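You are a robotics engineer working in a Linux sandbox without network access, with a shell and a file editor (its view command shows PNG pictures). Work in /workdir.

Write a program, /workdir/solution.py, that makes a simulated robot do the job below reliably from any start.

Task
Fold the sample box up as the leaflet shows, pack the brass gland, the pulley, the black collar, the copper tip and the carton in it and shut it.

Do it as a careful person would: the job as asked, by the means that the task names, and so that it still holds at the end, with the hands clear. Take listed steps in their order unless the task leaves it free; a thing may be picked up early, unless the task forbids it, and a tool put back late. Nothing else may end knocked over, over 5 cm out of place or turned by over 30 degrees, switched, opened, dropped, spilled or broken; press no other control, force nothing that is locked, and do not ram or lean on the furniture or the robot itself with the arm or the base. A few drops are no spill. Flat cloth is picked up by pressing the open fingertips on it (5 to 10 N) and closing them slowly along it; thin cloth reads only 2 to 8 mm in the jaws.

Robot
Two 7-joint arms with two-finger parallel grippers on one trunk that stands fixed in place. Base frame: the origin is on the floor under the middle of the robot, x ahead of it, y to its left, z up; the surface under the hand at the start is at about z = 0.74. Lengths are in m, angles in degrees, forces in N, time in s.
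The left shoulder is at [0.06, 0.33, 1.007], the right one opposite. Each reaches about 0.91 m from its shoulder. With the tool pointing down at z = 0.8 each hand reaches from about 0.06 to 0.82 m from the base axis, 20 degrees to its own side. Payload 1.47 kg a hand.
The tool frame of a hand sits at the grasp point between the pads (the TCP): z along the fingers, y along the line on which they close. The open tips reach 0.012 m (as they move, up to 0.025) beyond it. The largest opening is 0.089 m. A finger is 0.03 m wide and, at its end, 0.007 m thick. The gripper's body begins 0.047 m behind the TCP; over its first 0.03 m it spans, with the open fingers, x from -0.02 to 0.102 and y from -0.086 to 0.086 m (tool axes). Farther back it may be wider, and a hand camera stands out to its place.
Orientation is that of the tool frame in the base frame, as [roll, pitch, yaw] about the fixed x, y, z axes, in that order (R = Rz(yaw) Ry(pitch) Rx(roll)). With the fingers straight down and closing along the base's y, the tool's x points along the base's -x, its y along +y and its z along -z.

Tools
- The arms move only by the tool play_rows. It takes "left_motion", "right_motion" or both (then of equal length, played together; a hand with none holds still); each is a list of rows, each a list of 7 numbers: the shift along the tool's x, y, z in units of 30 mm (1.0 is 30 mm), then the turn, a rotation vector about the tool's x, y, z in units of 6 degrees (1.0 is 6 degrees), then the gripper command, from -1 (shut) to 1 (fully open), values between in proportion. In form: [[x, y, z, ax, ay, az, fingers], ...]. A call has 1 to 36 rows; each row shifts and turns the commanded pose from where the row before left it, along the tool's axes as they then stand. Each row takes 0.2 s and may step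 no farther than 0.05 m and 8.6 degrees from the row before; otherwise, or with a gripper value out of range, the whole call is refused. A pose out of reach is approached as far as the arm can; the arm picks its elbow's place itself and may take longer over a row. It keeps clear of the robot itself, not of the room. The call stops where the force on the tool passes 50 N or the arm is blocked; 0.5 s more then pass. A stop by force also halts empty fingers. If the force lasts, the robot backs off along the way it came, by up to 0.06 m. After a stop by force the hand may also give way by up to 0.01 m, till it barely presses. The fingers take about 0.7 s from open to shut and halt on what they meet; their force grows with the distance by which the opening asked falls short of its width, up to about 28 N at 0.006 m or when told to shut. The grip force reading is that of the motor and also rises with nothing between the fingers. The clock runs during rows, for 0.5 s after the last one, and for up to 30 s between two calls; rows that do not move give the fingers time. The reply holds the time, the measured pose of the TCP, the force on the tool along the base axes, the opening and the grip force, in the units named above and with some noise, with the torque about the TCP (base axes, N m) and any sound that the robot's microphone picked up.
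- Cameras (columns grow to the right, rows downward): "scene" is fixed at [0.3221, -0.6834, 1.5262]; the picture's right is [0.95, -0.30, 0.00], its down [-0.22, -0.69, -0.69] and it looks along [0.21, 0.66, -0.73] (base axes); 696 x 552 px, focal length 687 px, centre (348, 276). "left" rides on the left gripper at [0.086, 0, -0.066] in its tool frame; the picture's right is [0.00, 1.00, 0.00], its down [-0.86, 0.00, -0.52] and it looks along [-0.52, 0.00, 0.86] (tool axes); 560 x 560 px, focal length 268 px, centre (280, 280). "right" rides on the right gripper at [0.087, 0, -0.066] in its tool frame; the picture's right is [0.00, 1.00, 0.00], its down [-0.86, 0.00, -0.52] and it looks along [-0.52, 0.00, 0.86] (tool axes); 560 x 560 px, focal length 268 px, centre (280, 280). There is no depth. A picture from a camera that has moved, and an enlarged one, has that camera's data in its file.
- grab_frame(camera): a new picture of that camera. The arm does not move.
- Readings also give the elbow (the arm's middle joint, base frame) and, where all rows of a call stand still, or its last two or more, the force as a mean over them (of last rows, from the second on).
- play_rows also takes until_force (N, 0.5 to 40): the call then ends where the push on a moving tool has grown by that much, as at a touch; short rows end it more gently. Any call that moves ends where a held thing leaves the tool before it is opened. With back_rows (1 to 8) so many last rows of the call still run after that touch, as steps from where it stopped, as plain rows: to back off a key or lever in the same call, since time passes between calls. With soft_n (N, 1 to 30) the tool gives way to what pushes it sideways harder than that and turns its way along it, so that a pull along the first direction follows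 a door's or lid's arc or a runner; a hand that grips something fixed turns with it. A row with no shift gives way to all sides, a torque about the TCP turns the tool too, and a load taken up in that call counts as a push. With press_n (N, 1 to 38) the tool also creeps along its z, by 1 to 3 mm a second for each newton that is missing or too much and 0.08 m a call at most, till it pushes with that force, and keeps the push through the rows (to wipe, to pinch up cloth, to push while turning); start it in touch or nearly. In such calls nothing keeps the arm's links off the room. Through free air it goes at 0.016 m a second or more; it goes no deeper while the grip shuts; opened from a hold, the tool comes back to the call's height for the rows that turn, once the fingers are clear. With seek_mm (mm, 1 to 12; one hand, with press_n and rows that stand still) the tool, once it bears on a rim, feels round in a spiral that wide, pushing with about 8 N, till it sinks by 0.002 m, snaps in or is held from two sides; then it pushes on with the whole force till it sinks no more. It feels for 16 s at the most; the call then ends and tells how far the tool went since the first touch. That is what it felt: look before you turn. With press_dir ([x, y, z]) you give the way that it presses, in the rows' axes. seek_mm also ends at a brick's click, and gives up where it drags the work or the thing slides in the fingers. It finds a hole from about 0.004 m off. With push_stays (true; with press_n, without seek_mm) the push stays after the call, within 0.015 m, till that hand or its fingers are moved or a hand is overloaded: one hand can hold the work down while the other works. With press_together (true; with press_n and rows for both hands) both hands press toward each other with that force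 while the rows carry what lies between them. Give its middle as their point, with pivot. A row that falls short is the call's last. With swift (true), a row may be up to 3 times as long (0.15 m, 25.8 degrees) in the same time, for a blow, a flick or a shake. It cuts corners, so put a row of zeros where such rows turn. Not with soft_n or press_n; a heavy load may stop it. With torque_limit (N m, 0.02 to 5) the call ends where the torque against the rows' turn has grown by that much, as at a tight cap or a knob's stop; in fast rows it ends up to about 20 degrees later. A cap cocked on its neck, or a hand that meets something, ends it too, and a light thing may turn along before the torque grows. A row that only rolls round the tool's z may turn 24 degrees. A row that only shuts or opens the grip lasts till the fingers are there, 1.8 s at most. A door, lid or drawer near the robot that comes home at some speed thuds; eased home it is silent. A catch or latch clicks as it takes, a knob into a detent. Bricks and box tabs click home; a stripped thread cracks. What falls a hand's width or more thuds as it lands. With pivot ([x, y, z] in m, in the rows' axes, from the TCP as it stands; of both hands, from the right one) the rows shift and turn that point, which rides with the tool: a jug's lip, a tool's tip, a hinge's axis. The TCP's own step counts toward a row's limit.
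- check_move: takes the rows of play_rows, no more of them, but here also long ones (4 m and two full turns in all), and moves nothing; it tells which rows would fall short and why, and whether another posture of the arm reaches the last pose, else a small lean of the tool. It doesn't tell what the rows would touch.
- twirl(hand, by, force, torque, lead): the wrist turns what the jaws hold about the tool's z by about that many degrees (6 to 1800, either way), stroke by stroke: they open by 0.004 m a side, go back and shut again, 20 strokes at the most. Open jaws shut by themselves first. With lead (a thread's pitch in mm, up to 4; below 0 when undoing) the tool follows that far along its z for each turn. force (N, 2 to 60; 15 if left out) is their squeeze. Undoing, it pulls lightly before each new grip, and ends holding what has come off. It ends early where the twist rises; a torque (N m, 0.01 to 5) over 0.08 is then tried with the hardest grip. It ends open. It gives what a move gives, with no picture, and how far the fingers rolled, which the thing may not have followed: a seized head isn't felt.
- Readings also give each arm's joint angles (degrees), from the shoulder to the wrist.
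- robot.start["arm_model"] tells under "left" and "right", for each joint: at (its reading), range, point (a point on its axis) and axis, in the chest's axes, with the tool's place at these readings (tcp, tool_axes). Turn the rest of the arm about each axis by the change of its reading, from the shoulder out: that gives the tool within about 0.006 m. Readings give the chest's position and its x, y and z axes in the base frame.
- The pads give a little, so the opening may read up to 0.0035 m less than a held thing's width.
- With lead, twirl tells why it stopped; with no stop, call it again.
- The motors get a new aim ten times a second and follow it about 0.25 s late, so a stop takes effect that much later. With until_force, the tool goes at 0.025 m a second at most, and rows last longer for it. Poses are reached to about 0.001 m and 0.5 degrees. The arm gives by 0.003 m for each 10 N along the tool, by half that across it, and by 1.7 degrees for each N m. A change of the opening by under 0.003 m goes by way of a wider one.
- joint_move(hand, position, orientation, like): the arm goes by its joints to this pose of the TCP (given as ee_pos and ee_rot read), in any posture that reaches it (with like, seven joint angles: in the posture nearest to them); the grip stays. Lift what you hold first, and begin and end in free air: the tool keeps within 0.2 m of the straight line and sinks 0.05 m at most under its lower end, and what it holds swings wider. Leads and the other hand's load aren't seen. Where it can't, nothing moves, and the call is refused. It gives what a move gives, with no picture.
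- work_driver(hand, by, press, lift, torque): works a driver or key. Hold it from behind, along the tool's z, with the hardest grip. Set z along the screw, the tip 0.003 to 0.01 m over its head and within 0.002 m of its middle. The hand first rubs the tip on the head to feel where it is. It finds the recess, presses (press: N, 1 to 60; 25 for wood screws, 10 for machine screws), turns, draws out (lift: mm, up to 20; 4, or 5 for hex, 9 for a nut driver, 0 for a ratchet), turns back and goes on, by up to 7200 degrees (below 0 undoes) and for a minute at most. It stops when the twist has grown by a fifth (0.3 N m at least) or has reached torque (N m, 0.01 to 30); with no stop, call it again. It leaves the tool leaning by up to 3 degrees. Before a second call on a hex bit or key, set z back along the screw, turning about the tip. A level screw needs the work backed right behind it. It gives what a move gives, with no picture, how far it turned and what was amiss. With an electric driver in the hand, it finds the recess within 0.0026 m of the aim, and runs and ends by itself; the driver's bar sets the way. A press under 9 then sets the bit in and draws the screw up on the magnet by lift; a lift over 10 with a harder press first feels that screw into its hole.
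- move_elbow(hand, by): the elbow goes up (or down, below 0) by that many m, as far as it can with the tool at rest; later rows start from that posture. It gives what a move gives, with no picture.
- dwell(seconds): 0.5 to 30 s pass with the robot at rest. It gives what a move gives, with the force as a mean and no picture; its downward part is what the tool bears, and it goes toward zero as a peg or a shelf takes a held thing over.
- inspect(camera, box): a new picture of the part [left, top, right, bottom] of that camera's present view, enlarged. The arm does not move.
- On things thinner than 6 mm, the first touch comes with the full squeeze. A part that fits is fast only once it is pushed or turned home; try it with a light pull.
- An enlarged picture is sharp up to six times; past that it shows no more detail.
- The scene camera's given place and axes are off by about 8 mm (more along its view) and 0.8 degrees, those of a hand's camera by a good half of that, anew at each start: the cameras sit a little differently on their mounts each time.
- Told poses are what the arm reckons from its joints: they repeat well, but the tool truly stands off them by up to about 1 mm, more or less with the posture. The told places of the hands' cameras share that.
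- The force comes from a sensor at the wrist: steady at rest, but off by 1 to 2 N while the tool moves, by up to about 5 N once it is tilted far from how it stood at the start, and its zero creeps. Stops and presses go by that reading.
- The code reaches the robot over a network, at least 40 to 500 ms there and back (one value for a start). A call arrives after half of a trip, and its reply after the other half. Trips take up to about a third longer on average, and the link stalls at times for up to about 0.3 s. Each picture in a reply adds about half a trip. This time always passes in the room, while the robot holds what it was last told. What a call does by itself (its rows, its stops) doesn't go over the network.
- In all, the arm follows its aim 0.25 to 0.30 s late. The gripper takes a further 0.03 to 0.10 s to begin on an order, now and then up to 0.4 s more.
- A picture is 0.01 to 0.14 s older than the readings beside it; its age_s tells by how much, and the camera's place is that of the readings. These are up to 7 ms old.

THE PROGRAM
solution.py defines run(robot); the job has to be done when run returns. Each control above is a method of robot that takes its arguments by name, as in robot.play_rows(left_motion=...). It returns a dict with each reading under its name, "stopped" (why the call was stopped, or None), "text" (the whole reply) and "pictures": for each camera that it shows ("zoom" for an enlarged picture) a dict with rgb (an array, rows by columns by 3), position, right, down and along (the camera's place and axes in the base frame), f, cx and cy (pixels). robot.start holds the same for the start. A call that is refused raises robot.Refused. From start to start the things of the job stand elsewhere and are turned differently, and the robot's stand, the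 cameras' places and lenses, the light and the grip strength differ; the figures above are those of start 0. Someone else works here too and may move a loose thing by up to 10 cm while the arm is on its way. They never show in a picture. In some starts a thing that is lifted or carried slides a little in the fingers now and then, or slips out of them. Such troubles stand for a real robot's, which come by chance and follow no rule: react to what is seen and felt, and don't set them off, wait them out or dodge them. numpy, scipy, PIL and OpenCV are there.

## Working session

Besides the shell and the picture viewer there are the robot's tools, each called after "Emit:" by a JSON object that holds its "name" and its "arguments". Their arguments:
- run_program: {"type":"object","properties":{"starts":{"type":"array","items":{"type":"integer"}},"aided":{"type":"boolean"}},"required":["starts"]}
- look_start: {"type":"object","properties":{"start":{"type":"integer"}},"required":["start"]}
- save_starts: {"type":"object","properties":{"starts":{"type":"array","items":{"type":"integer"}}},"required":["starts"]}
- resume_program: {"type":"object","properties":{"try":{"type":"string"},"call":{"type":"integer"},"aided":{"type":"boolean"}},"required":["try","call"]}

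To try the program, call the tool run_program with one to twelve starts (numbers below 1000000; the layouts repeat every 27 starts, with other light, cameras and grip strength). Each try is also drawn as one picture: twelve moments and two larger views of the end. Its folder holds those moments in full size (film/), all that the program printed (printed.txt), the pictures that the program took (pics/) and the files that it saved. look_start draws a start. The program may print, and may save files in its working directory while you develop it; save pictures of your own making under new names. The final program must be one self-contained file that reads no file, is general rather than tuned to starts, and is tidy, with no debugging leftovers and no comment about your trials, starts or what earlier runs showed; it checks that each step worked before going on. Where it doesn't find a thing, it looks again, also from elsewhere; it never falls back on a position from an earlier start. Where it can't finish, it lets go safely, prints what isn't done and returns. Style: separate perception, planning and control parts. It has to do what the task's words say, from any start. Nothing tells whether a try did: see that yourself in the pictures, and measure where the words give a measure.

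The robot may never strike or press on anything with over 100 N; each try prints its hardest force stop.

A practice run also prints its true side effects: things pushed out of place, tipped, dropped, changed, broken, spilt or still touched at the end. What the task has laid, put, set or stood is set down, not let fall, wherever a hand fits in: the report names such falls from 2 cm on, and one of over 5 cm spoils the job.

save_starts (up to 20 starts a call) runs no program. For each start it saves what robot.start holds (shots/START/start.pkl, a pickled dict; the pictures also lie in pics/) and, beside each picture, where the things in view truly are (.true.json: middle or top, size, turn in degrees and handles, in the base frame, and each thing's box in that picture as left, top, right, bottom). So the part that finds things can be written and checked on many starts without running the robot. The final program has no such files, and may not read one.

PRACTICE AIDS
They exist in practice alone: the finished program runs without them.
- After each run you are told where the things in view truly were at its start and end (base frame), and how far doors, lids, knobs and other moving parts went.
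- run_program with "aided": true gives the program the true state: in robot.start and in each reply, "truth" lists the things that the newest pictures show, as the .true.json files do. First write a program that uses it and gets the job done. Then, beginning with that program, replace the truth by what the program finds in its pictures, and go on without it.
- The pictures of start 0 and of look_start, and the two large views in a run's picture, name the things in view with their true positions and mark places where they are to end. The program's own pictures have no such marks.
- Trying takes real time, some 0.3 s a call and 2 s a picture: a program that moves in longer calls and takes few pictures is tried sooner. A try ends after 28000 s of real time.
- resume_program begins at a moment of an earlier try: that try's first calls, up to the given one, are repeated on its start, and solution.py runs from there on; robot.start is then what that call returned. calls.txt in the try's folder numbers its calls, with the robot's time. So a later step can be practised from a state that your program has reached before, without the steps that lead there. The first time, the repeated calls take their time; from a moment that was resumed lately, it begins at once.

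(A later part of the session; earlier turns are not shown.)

```bash
cd /workdir && ls && wc -l src/* && ls runs | tail -12 && cp -r src keep/src_v7pre
```

```text
dev
keep
pics
runs
shots
solution.py
src
start0
tools
   90 src/1_base.py
   95 src/2_models.py
  340 src/3_perception.py
  547 src/4_planning.py
  298 src/5_control.py
  606 src/6_job.py
 1976 total
104_start24
104_start26
105_start24
106_start24
107_start24
108_start26
109_start24
110_start24
111_start14
111_start20
111_start26
111_start6
```

```bash
cd /workdir && cat src/6_job.py
```

```text
# ======================================================================================================
# The job
# ======================================================================================================

TRIES = 10
LOOKS = 5
STROKES = 8
CARRY_HEIGHT = 58
LOCKED = 82
SHUT = 176


class Scene:
    """What is known of the table, the box and the parts, and the looks that keep it up to date."""

    def __init__(self, arms):
        self.arms = arms
        self.eyes = {hand: Eye() for hand in HANDS}
        self.table = self.box = None
        self.folds, self.parts, self.lifts = {}, {}, {}
        self.springy, self.fallen = set(), set()
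        self.last_views = []

    def view(self, hand):
        screens = [solid @ pose.axes.T + pose.tcp
                   for pose in map(self.arms.measured, HANDS) for solid in gripper_solids(pose.gap)]
        return View(self.arms.picture(hand), self.eyes[hand], screens)

    def views_from(self, frame, pose_of):
        self.arms.travel(frame, **{hand: [pose_of(hand)] for hand in HANDS})
        return [self.view(hand) for hand in HANDS]

    def overview(self, aside=0):
        """Six views from high above the table."""
        with suppress(OutOfReach):
            self.arms.travel(ROOM, **{hand: [raised(Hand(self.arms, hand, ROOM).aim, 320)] for hand in HANDS})
        return [view for x, camera in ((550, U), (550, -U), (340, -U)) for view in self.views_from(
            ROOM, lambda hand: Pose(vec(x, (225 + aside) * SIGN[hand], 340), tool_axes(camera), 89))]

    def views_of_blank(self, height, camera):
        x, y, _ = np.clip(self.box.to_base(56 * U), (380, -120, 0), (540, 120, 0))
        return self.views_from(ROOM, lambda hand: Pose(vec(x, y + 130 * SIGN[hand], height), tool_axes(camera), 88))

    def survey(self, aside):
        """Finds the blank, the table and the parts. A low look at the blank tells a camera's shift from its tilt."""
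        views = self.overview(aside)
        for eye in self.eyes.values():
            eye.learn_colours([view for view in views if view.eye is eye])
        rough = search_box(views, {})
        if rough is None:
            raise Trouble("the blank is not seen")
        self.box, fit = calibrate(views, rough, 4)
        self.table = find_table(views, self.box)
        if fit.agreement < 0.5 or self.table is None:
            raise Trouble("the blank and the table are not seen clearly")
        self.box, _ = calibrate(views + self.views_of_blank(120, -U), self.box, 4)
        self.parts = {}
        self.find_parts(views)

    def find_parts(self, views):
        for name in [name for name in PARTS if not self.spot(name, views)]:
            self.search(name)

    def calibrate_closely(self, lookout):
        views = [view for inward in (False, True)
                 for view in self.views_from(self.box, partial(watch_pose, lookout=lookout._replace(inward=inward)))]
        self.locate_box(views)
        self.box, _ = calibrate(views, self.box, 2)

    def watch(self, lookout, creases=()):
        """Looks at the box from both sides: where it is, and how far these creases are folded."""
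        for _ in range(2):
            believed = self.box
            self.locate_box(self.views_from(believed, partial(watch_pose, lookout=lookout)), creases)
            if np.linalg.norm(self.box.xy - believed.xy) < 15:
                return

    def locate_box(self, views, creases=()):
        """Fits the box where it was. If that fits badly, it is searched for, in the end from high above."""
        def sighted(rough):
            return sight_box(views, rough, self.folds, self.springy, creases)
        yaws = self.box.yaw + (np.arange(-45, 46, 3) if self.folds else np.arange(0, 360, 3))
        best = sighted(self.box)
        if best.agreement < 0.72:
            best = max(best, sighted(search_box(views, self.folds, yaws)), key=lambda sighting: sighting.agreement)
        if best.agreement < 0.5:
            views = self.overview()
            best = sighted(search_box(views, self.folds, yaws))
        if best.agreement < 0.5:
            raise Trouble("the box is not found")
        self.box, self.last_views = best.place, views
        self.folds.update(best.angles)

    def solids(self, without):
        """Everything on the table that a hand has to keep clear of."""
        return (standing_solids(self.table) + [self.box.to_base(solid) for solid in joined(box_solids(self.folds))]
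                + self.other_parts(without))

    def other_parts(self, name):
        return [solid for other, place in self.parts.items() if other != name
                for solid in part_solids(other, place, self.floor(other))]

    def floor(self, name):
        """The height of what a part stands on."""
        point = self.box.to_local(self.parts[name].to_base(np.zeros(3)))
        flat = [solid for solid in joined(box_solids(self.folds)) if solid[:, 2].max() < 2 * CARD]
        return self.lifts[name] + (CARD if clearance(point, flat) <= 0 else 0.0)

    def rough_place(self, name, views, near):
        grid = Grid.around(near.xy, 150) if near else Grid(150, 1000, -800, 800)
        others = [part_solids(other, place)[0] for other, place in self.parts.items() if other != name]
        return search_part(views, name, grid, self.table, others, name in self.fallen)

    def shows_part_in(self, area):
        """Whether the last look at the box showed that a part has come into this area."""
        places = [self.rough_place(name, self.last_views, near)[0] for name, near in self.parts.items()]
        return any(place and clearance(place.to_base(np.zeros(3)), area) < 10 for place in places)

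    def spot(self, name, views, near=None):
        """Finds a part in these views, anywhere on the table or near a place."""
        place, lift = self.rough_place(name, views, near)
        if place is None:
            return False
        self.parts[name], self.lifts[name] = place, lift
        view = min(views, key=lambda view: np.linalg.norm(view.position[:2] - place.xy))
        fitted, fit = fit_part(view, name, place, self.floor(name))
        if fit.count > 8 and fit.agreement > 0.3 and not lift:
            self.parts[name] = fitted
        return True

    def search(self, name):
        """Looks for a part all over the table."""
        if not any(self.spot(name, self.overview(aside)) for aside in (0, 150, -60)):
            raise Trouble(f"the {name} is not found")

    def holds(self, name):
        return self.lifts[name] < PILED and lies_in_box(name, self.parts[name], self.box)


class Job:
    def __init__(self, robot):
        self.arms = Arms(robot)
        self.scene = Scene(self.arms)
        self.stations = self.station = None
        self.packed = set()

    def steps(self):
        """The leaflet's steps in its order, with the packing before its last one."""
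        steps = [("find the blank and the parts", self.survey), ("make room to fold", self.make_room)]
        steps += [(f"fold the {hand} side up", partial(self.fold_side, hand)) for hand in HANDS]
        steps += [(f"fold the {hand} ears in", partial(self.fold_ears, hand)) for hand in HANDS[::-1]]
        steps += [("raise the front wall", self.raise_front), ("lock the front wall", self.lock_front),
                  ("pull the box nearer", partial(self.drag_to, 1)), ("fold the back wall", self.fold_back)]
        steps += [(f"fold the {hand} wing", partial(self.fold_wing, hand)) for hand in HANDS]
        steps += [("fold the flap", self.fold_flap), ("set the box ready for packing", partial(self.drag_to, 2))]
        steps += [(f"pack the {name}", partial(self.pack, name)) for name in SLOTS]
        return steps + [("shut the lid", self.shut_lid)]

    def carry_out(self, title, step):
        """Runs a step until its own checks pass. Tells whether they did."""
        for _ in range(TRIES):
            try:
                self.unwind()
                self.keep_clear()
                step()
                return True
            except Exception as trouble:
                print(f"{title}: {trouble}")
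                self.recover()
        return False

    def recover(self):
        """Lets go, takes the hands clear and looks again."""
        try:
            self.let_go()
            if self.station:
                self.watch(*self.scene.springy)
            elif self.stations:
                self.scene.find_parts(self.scene.overview())
        except Exception as trouble:
            print(f"while taking the hands clear: {trouble}")

    def let_go(self):
        for hand in self.hands(ROOM):
            if self.arms.carrying and hand.grips:
                hand.feel((3 - tip_of(hand.aim)[2]) * W, 3)
                self.arms.carrying = None
            if hand.grips:
                hand.grip(hand.pose.gap + 14)
            hand.rise(TRAVEL_HEIGHT)
        self.arms.carrying = None

    def unwind(self):
        for hand in filter(self.arms.is_wound, HANDS):
            self.spread()
            self.arms.unwind(hand)

    def leave(self):
        self.let_go()
        self.spread()
        self.arms.travel(ROOM, **{hand: [rest_pose(hand)] for hand in HANDS})

    def hands(self, frame=None, first="left"):
        return [Hand(self.arms, name, frame or self.scene.box) for name in (first, OTHER[first])]

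    def spread(self):
        """Lifts the hands and moves them apart, so that they can turn."""
        paths = {}
        for hand in self.hands(self.scene.box if self.station else ROOM):
            s, above = SIGN[hand.name], raised(hand.aim, max(tip_of(hand.aim)[2], 135))
            paths[hand.name] = [above, shifted(above, s * V * max(130 - s * above.tcp[1], 0))]
        self.arms.travel(hand.frame, **paths)

    def watch(self, *creases):
        self.spread()
        self.scene.watch(self.station.lookout, creases)

    def stand_by(self, **poses):
        """Takes each hand beside the box, high up, turned as for the pose it will go to."""
        self.arms.travel(self.scene.box, **{hand: [
            tip_pose((min(pose.tcp[0], 150), 130 * SIGN[hand], 130), pose.axes, pose.gap)]
            for hand, pose in poses.items()})

    def expect(self, crease, angle, least):
        """Looks whether a crease that was just folded has come to rest near that angle."""
        self.scene.folds[crease] = angle
        self.scene.springy.add(crease)
        self.watch(crease)
        if self.scene.folds[crease] < least:
            raise Trouble(f"the {crease} stands at {self.scene.folds[crease]:.0f} degrees only")

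    # --- getting ready ------------------------------------------------------------------------------------

    def survey(self):
        self.scene.survey(0 if self.scene.box is None else 60)
        self.stations = choose_stations(self.scene.table, self.scene.box)

    def make_room(self):
        scene, goal = self.scene, self.stations[0].place
        self.clear(work_area(self.stations) + swept_area(plan_slide(scene.box, goal, scene.table)))
        self.slide(goal)
        scene.calibrate_closely(self.stations[0].lookout)
        self.station = self.stations[0]

    def clear(self, area):
        """Puts aside the parts that stand in the area, and those that only a leaning hand reaches."""
        scene = self.scene
        while True:
            grasps = {name: self.plan_grasp(name) for name, place in scene.parts.items()}
            due = [name for name, grasp in grasps.items() if grasp.lean or clearance(
                np.vstack(part_solids(name, scene.parts[name])), area) < 0]
            if not due:
                return
            name = max(due, key=lambda name: clearance(
                gripper_points(placed(ROOM, grasps[name].pose)), scene.solids(name)))
            self.park(name, area)

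    def keep_clear(self):
        """Until the packing begins, puts aside any part that has got in the way."""
        if self.station and self.station is not self.stations[-1]:
            area = work_area(self.stations)
            if self.scene.shows_part_in(area):
                self.scene.find_parts(self.scene.overview())
                self.clear(area)
                self.watch()

    def slide(self, goal):
        """Slides the flat blank to its place, stroke by stroke, under the shut fingertips of both hands.
        A stroke may fall short or be stopped: the look before the next one tells how far the blank has come."""
        scene = self.scene
        for _ in range(STROKES):
            self.spread()
            scene.locate_box(scene.views_of_blank(230, U))
            if np.linalg.norm(scene.box.xy - goal.xy) < 8 and abs(scene.box.yaw) < 3.5:
                return
            way = plan_slide(scene.box, goal, scene.table, scene.other_parts(None))
            reached, stroke = plan_stroke(way, scene.table)
            self.arms.play({name: [raised(poses[0], TABLE_Z + h) for h in (80, 38)] for name, poses in stroke.items()},
                           45, True)
            if self.arms.play({name: [shifted(poses[0], 3 * W)] for name, poses in stroke.items()}, until_force=4):
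                raise Trouble("something lies on the blank")
            pressing = dict(press_n=12, press_dir=[0, 0, 1])
            self.arms.play({name: [self.arms.aim[name]] * 7 for name in HANDS}, **pressing)
            with suppress(Trouble):
                self.arms.play({name: [raised(pose, tip_of(self.arms.aim[name])[2]) for pose in poses]
                                for name, poses in stroke.items()}, **pressing)
            self.arms.play({name: [shifted(self.arms.aim[name], 15 * W)] for name in HANDS})
            scene.box = reached
        raise Trouble("the blank does not follow the fingers")

    def drag_to(self, stage):
        """Moves the box to a station by its front wall, unless it stands there."""
        self.station = self.stations[stage]
        if self.at_station():
            return
        grip, hand = double_wall_grip(0, 20), self.hands()[1]
        self.arms.travel(self.scene.box, left=[shifted(watch_pose("left", Lookout(0, 140, True)), 150 * V)])
        hand.pinch(grip, 40, 3 * CARD)
        self.scene.box = hand.frame = self.station.place
        hand.move(grip, stride=20)
        hand.unpinch(40)
        self.watch()
        if not self.at_station():
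            raise Trouble("the box has not come to its place")

    def at_station(self):
        return np.linalg.norm(self.scene.box.xy - self.station.place.xy) < 12 and abs(self.scene.box.yaw) < 4

    # --- folding ------------------------------------------------------------------------------------------

    def fold_panel(self, name, hand, crease, camera, holding, limit, force, arc=()):
        """This hand folds a panel over while the other one holds the card down."""
        pusher, holder = self.hands(first=hand)
        self.stand_by(**{hand: edge_pose(crease, camera), holder.name: holding})
        pusher.travel(raised(edge_pose(crease, camera), TRAVEL_HEIGHT))
< truncated 42 characters >t(name, 0)
        self.scene.springy.add(name)
        with holder.holding_down(holding, 28, crease.outward, arc=arc):
            pusher.fold_over(crease, camera, angle, limit, force)

    def fold_on_lid(self, name, hand, crease, camera, holding, limit, force):
        """The raised lid is pressed flat for this. That tips the tray up, so the tray is pressed down afterwards."""
        self.drag_to(1)
        self.fold_panel(name, hand, crease, camera, holding, limit, force, lid_arc(holding))
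        holder, pressing = self.hands(first=hand)[1], tray_press(holding)
        holder.travel(shifted(holder.aim, 30 * W), raised(pressing, 115), raised(pressing, 55))
        holder.move(pressing, stride=10)

    def fold_side(self, hand):
        self.fold_panel(f"{hand} side", hand, SIDE[hand], U, floor_holder_pose(OTHER[hand]), 138, 20)
        self.scene.folds.update({f"{hand} front ear": -8, f"{hand} back ear": -8})
        self.expect(f"{hand} side", 78, 64)

    def fold_ears(self, side):
        hand, holder = self.hands(first=side)
        holding, folds = floor_holder_pose(holder.name), self.scene.folds
        self.stand_by(**{side: holding._replace(gap=48), holder.name: holding})
        with holder.holding_down(holding, 25):
            for end, ear in ((-1, f"{side} front ear"), (1, f"{side} back ear")):
                if folds[ear] < 85:
                    sweep, pinch, release = ear_poses(side, end, folds[f"{side} side"])
                    hand.travel(raised(sweep[0], 80), sweep[0])
                    hand.move(*sweep[1:], pinch)
                    hand.shut_on(2 * CARD)
                    hand.move(release[0], *release)
                    folds[ear] = 92
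        self.watch()

    def raise_front(self):
        """Creases the inner wall and then, gripping it, the front wall."""
        holder, hand = self.hands()
        folds = self.scene.folds
        self.stand_by(left=front_holder_pose(), right=edge_pose(INNER_WALL, -V))
        hand.travel(raised(edge_pose(INNER_WALL, -V), 110))
        self.scene.springy |= {"front wall", "inner wall"}
        folds.update({name: max(folds.get(name, 0), 0) for name in ("front wall", "inner wall")})
        with holder.holding_down(front_holder_pose(), 40, -U):
            if folds["inner wall"] < 15:
                hand.lift_edge(INNER_WALL, -V)
            else:
                hand.travel(raised(shifted(inner_wall_push(24, 60), -14 * U), 80))
            hand.move(shifted(inner_wall_push(24, 60), -8 * U))
            hand.move(*[inner_wall_push(angle, 60 if angle < 60 else 50) for angle in range(24, 81, 8)])
            hand.move(*[inner_wall_grip(6, 78, gap) for gap in (40, 28, 16, 6, 0)])
            hand.shut_on(CARD)
            arc = [(6, 78), (20, 72), (40, 60), (60, 48), (74, 38), (84, 28)]
            hand.move(*[inner_wall_grip(*angles) for angles in arc + [(70, 34), (46, 38)]], stride=6)
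            hand.unpinch(30, 40)
        folds.update({"wall top": 7, "inner wall": 36})
        self.expect("front wall", 36, 15)

    def lock_front(self):
        folds = self.scene.folds
        if folds["front wall"] < LOCKED:
            self.roll_front_over()
        folds.update({"wall top": 86, "inner wall": 94, "left side": 90, "right side": 90})
        self.expect("front wall", 90, LOCKED)
        folds.update({"front wall": 90, "inner wall": 94, "left side": 90, "right side": 90})
        self.scene.springy.clear()

    def roll_front_over(self):
        """One hand holds both sides upright, the other rolls the front wall over their ears."""
        holder, hand = self.hands()
        folds, holding = self.scene.folds, ears_press_way()
        tipping, rolling = roll_over_poses(hanging_low=folds["wall top"] > 15)
        self.stand_by(left=holding[0], right=tipping[0])
        hand.travel(raised(tipping[0], 110))
        holder.travel(raised(holding[0], 110), raised(holding[0], 60))
        holder.move(*holding, stride=2.5)
        self.arms.clicks = 0
        try:
            hand.travel(tipping[0])
            hand.move(*tipping[1:], stride=6)
            folds.update({"front wall": 50, "wall top": 30, "inner wall": 76})
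            with suppress(OutOfReach):
                hand.move(*rolling, double_wall_grip(-15, 16), stride=2.5)
            if not 2.5 * CARD < hand.squeeze() < 6 * CARD:
                raise Trouble("the inner wall has not come down")
            holder.move(shifted(holder.aim, 30 * W))
            holder.travel(raised(holder.aim, 85), shifted(raised(latch_pose(), 85), (90, 50, 0)))
            self.press_tabs_home()
        finally:
            hand.unpinch(76)

    def press_tabs_home(self):
        """While one hand pinches the double wall and eases off, the other presses on its top."""
        frame = self.scene.box
        outer_face = tip_of(self.hands()[1].pose, -U)[0]
        self.scene.box = Place(*frame.to_base((outer_face - DOUBLE_WALL_U + 1.5 * CARD) * U)[:2], frame.yaw)
        presser, hand = self.hands()
        for _ in range(TRIES):
            with presser.holding_down(latch_pose(), 35, height=48):
                for gap in (6, 7, 7.5, 8, 8.5, 9):
                    hand.move(*[hand.aim._replace(gap=gap)] * 4)
                    if self.arms.clicks >= 2:
                        hand.grip(13)
                        return
                    if hand.grip(0) > 4 * CARD:
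                        break
        raise Trouble("the tabs do not click into their slots")

    def fold_back(self):
        """The tray is tipped onto the back wall and back again, which leaves the wall and the lid raised."""
        self.drag_to(1)
        hand = self.hands()[0]
        self.stand_by(left=tipping_grip(0))
        hand.pinch(tipping_grip(0), 30, CARD)
        self.scene.folds.setdefault("back wall", 0)
        self.scene.springy.add("back wall")
        arc = [tipping_grip(angle) for angle in np.linspace(0, TIPPED, 8)]
        with suppress(OutOfReach):
            hand.move(*arc, stride=8)
        hand.move(*arc[-2::-1], stride=8)
        hand.unpinch()
        self.expect("back wall", 28, 18)

    def fold_wing(self, hand):
        self.fold_on_lid(f"{hand} wing", hand, WING[hand], U, lid_holder_pose(OTHER[hand]), 140, 25)
        self.expect(f"{hand} wing", 91, 82)

    def fold_flap(self):
        """The flap is creased less than the wings: its spring against the front wall will hold the lid shut."""
        self.fold_on_lid("flap", "left", FLAP, V, flap_holder_pose(), 118, 0)
        self.expect("flap", 57, 40)

    # --- moving the parts ---------------------------------------------------------------------------------

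    def work_alone(self, name):
        """Gives this hand the table: the other one goes to its rest."""
        hand, other = self.hands(ROOM, name)
        if np.linalg.norm(other.aim.tcp - rest_pose(other.name).tcp) > 10:
            other.travel(raised(other.aim, max(tip_of(other.aim)[2], TRAVEL_HEIGHT)), rest_pose(other.name))
        hand.rise(TRAVEL_HEIGHT)
        return hand

    def plan_grasp(self, name):
        return plan_grasp(name, self.scene.parts[name], self.scene.floor(name), self.scene.solids(name))

    def approach(self, name):
        """Looks at a part from just above until it is where it was thought to be. Gives the grasp for it.
        A part that has toppled shows no steady turn, so in the end its place alone counts."""
        scene, part = self.scene, PARTS[name]
        for look in range(LOOKS):
            grasp, believed, floor = self.plan_grasp(name), scene.parts[name], scene.floor(name)
            hand, pose = self.work_alone(grasp.hand), grasp.pose._replace(gap=grasp.opening)
            hand.travel(raised(pose, TRAVEL_HEIGHT), raised(pose, 75))
            if self.arms.is_wound(hand.name):
                self.arms.unwind(hand.name)
                hand.travel(raised(pose, TRAVEL_HEIGHT), raised(pose, 75))
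            if not scene.spot(name, [scene.view(hand.name)], believed):
                scene.search(name)
            found = scene.parts[name]
            roll = wrap(found.yaw - believed.yaw, part.period) if part.period else 0
            shift = vec(*(found.xy - believed.xy), scene.floor(name) - floor)
            if np.linalg.norm(shift) < 6 and (abs(roll) < 10 or look >= 2):
                return grasp._replace(pose=Pose(pose.tcp + shift, turn(W, np.clip(roll, -10, 10)) @ pose.axes, pose.gap))
        raise Trouble(f"the {name} is not seen steadily")

    def pick(self, name, grasp):
        """Lifts a part, upright or on its side. Gives the pose in which the hand would hold it on the table.
        The fingers are told to close only as far as a firm grip needs, so that they don't flick a slipping part."""
        hand, pose, part = Hand(self.arms, grasp.hand, ROOM), grasp.pose, PARTS[name]
        floor = self.scene.floor(name)
        hand.move(raised(pose, max(55, floor + 40)))
        if hand.move(pose, until_force=4) and hand.pose.tcp[2] > pose.tcp[2] + 3:
            raise Trouble(f"the fingers touch something beside the {name}")
        width = hand.grip(0)
        if not min(part.width, part.height) - 5 < width < part.width + 7:
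            raise Trouble(f"the {name} is not in the fingers")
        hand.grip(width - 8)
        self.arms.carrying = name
        self.scene.fallen.add(name)
        hand.move(shifted(hand.aim, (CARRY_HEIGHT - floor) * W), stride=20)
        return shifted(pose, -floor * W)

    def put_down(self, hand, name, way, pose):
        """Carries the part along a way and lowers it till it stands."""
        gap = hand.aim.gap
        try:
            hand.travel(*[raised(p, CARRY_HEIGHT + GRIP_HEIGHT[name])._replace(gap=gap)
                          for p in [hand.aim, *way, pose]])
            if not hand.grips:
                raise Slipped(f"the {name} left the fingers")
            height = np.inf
            while hand.move(shifted(pose, -5 * W, gap), until_force=2.5) and hand.pose.tcp[2] < height - 1.5:
                height = hand.pose.tcp[2]
                if height < pose.tcp[2] + 2:
                    break
        finally:
            self.scene.parts[name] = Place(*hand.frame.to_base(tip_of(hand.pose))[:2],
                                           hand.frame.yaw + lean_and_heading(hand.pose.axes)[1])
        if hand.pose.tcp[2] > pose.tcp[2] + 10:
            return False
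        self.arms.carrying, self.scene.lifts[name] = None, 0
        self.scene.fallen.remove(name)
        hand.grip(hand.pose.gap + 7)
        hand.move(shifted(hand.aim, 30 * W), stride=15)
        hand.rise(100)
        return True

    def set_aside(self, hand, name, pose, area):
        scene, start = self.scene, tip_of(pose)[:2]
        spot = parking_spot(hand, start, scene.table, area, scene.other_parts(name))
        if not self.put_down(Hand(self.arms, hand, ROOM), name, [], shifted(pose, (*(spot - start), 0))):
            raise Trouble(f"something is in the way of the {name}")

    def park(self, name, area):
        grasp = self.approach(name)
        self.set_aside(grasp.hand, name, self.pick(name, grasp), area)

    def put_in(self, name):
        """Takes a part into the box from the side, clear of the lid.
        One that has slid into the box is set down anew, if the fingers can get hold of it there."""
        scene, grasp = self.scene, self.approach(name)
        if scene.holds(name):
            self.packed.add(name)
            if grasp.room < 1:
                return
        hand, pose = Hand(self.arms, grasp.hand, scene.box), plan_packing(grasp.hand, name, scene.box,
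                                                                          scene.other_parts(name))
        self.pick(name, grasp)
        self.packed.discard(name)
        if not self.put_down(hand, name, way_into_box(hand.aim, pose), pose):
            on_table = seen_from(ROOM, placed(scene.box, shifted(pose, -CARD * W)))
            self.set_aside(hand.name, name, on_table, work_area([self.station]))
            raise Trouble(f"the {name} does not go down into the box")

    def pack(self, name):
        """Packs this part, and again any earlier one that is no longer seen in the box."""
        scene, due = self.scene, list(SLOTS)[:list(SLOTS).index(name) + 1]
        for part in due:
            if part not in self.packed:
                self.put_in(part)
                self.packed.add(part)
        self.watch()
        self.work_alone("left")
        self.arms.travel(scene.box, left=[look_in_pose()])
        view = scene.view("left")
        for part in due:
            if not scene.spot(part, [view], scene.parts[part]) or not scene.holds(part):
                self.packed.remove(part)
        if len(self.packed) < len(due):
            raise Trouble("not seen in the box: " + ", ".join(part for part in due if part not in self.packed))

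    # --- shutting -----------------------------------------------------------------------------------------

    def shut_lid(self):
        self.watch()
        pusher, holder = self.hands()
        folds = self.scene.folds
        if folds["back wall"] + folds.setdefault("lid", 0) > SHUT:
            return
        back, start = folds["back wall"], min(folds["back wall"] + folds["lid"], 120)
        way = [lid_push(np.interp(angle, (start, start + 69), (back, 89)), angle) for angle in np.arange(start, 137, 5)]
        holding, backstop = side_grip(holder.name, -25, 35, U, -45), backstop_pose()
        self.stand_by(left=way[0], right=holding)
        holder.pinch(holding, 30, CARD)
        pusher.travel(raised(pusher.aim, 190), raised(shifted(way[0], 22 * U), 190), shifted(way[0], 14 * U))
        self.scene.springy.add("lid")
        pusher.move(*way)
        holder.unpinch(20, 50)
        holder.travel(tip_pose((-40, -170, 90), tool_axes(U, -U, 20), 30), shifted(backstop, (25, -160, 45)),
                      shifted(backstop, (25, 0, 6)))
        holder.move(backstop, stride=10)
        pusher.move(*[lid_push(89, angle) for angle in (142, 148, 155)])
        for pose in tuck_poses():
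            pusher.move(pose, pose)
            if np.linalg.norm(pusher.force) > 20:
                raise Trouble("the lid does not go down")
        pusher.move(shifted(pusher.aim, 15 * W), stride=8)
        pusher.rise(135)
        holder.travel(shifted(holder.aim, 25 * U), shifted(backstop, (25, -130, 45)))
        folds.update({"back wall": 88, "flap": 90, "left wing": 90, "right wing": 90})
        self.scene.springy = {"back wall"}
        self.expect("lid", 92, 0)
        if self.scene.folds["back wall"] + self.scene.folds["lid"] < SHUT:
            raise Trouble("the lid has sprung up again")


def run(robot):
    job = Job(robot)
    left_to_do = job.steps()
    while left_to_do and job.carry_out(*left_to_do[0]):
        left_to_do.pop(0)
    job.carry_out("take the hands clear", job.leave)
    print("Not done: " + "; ".join(title for title, _ in left_to_do) if left_to_do else "The box is packed and shut.")
```

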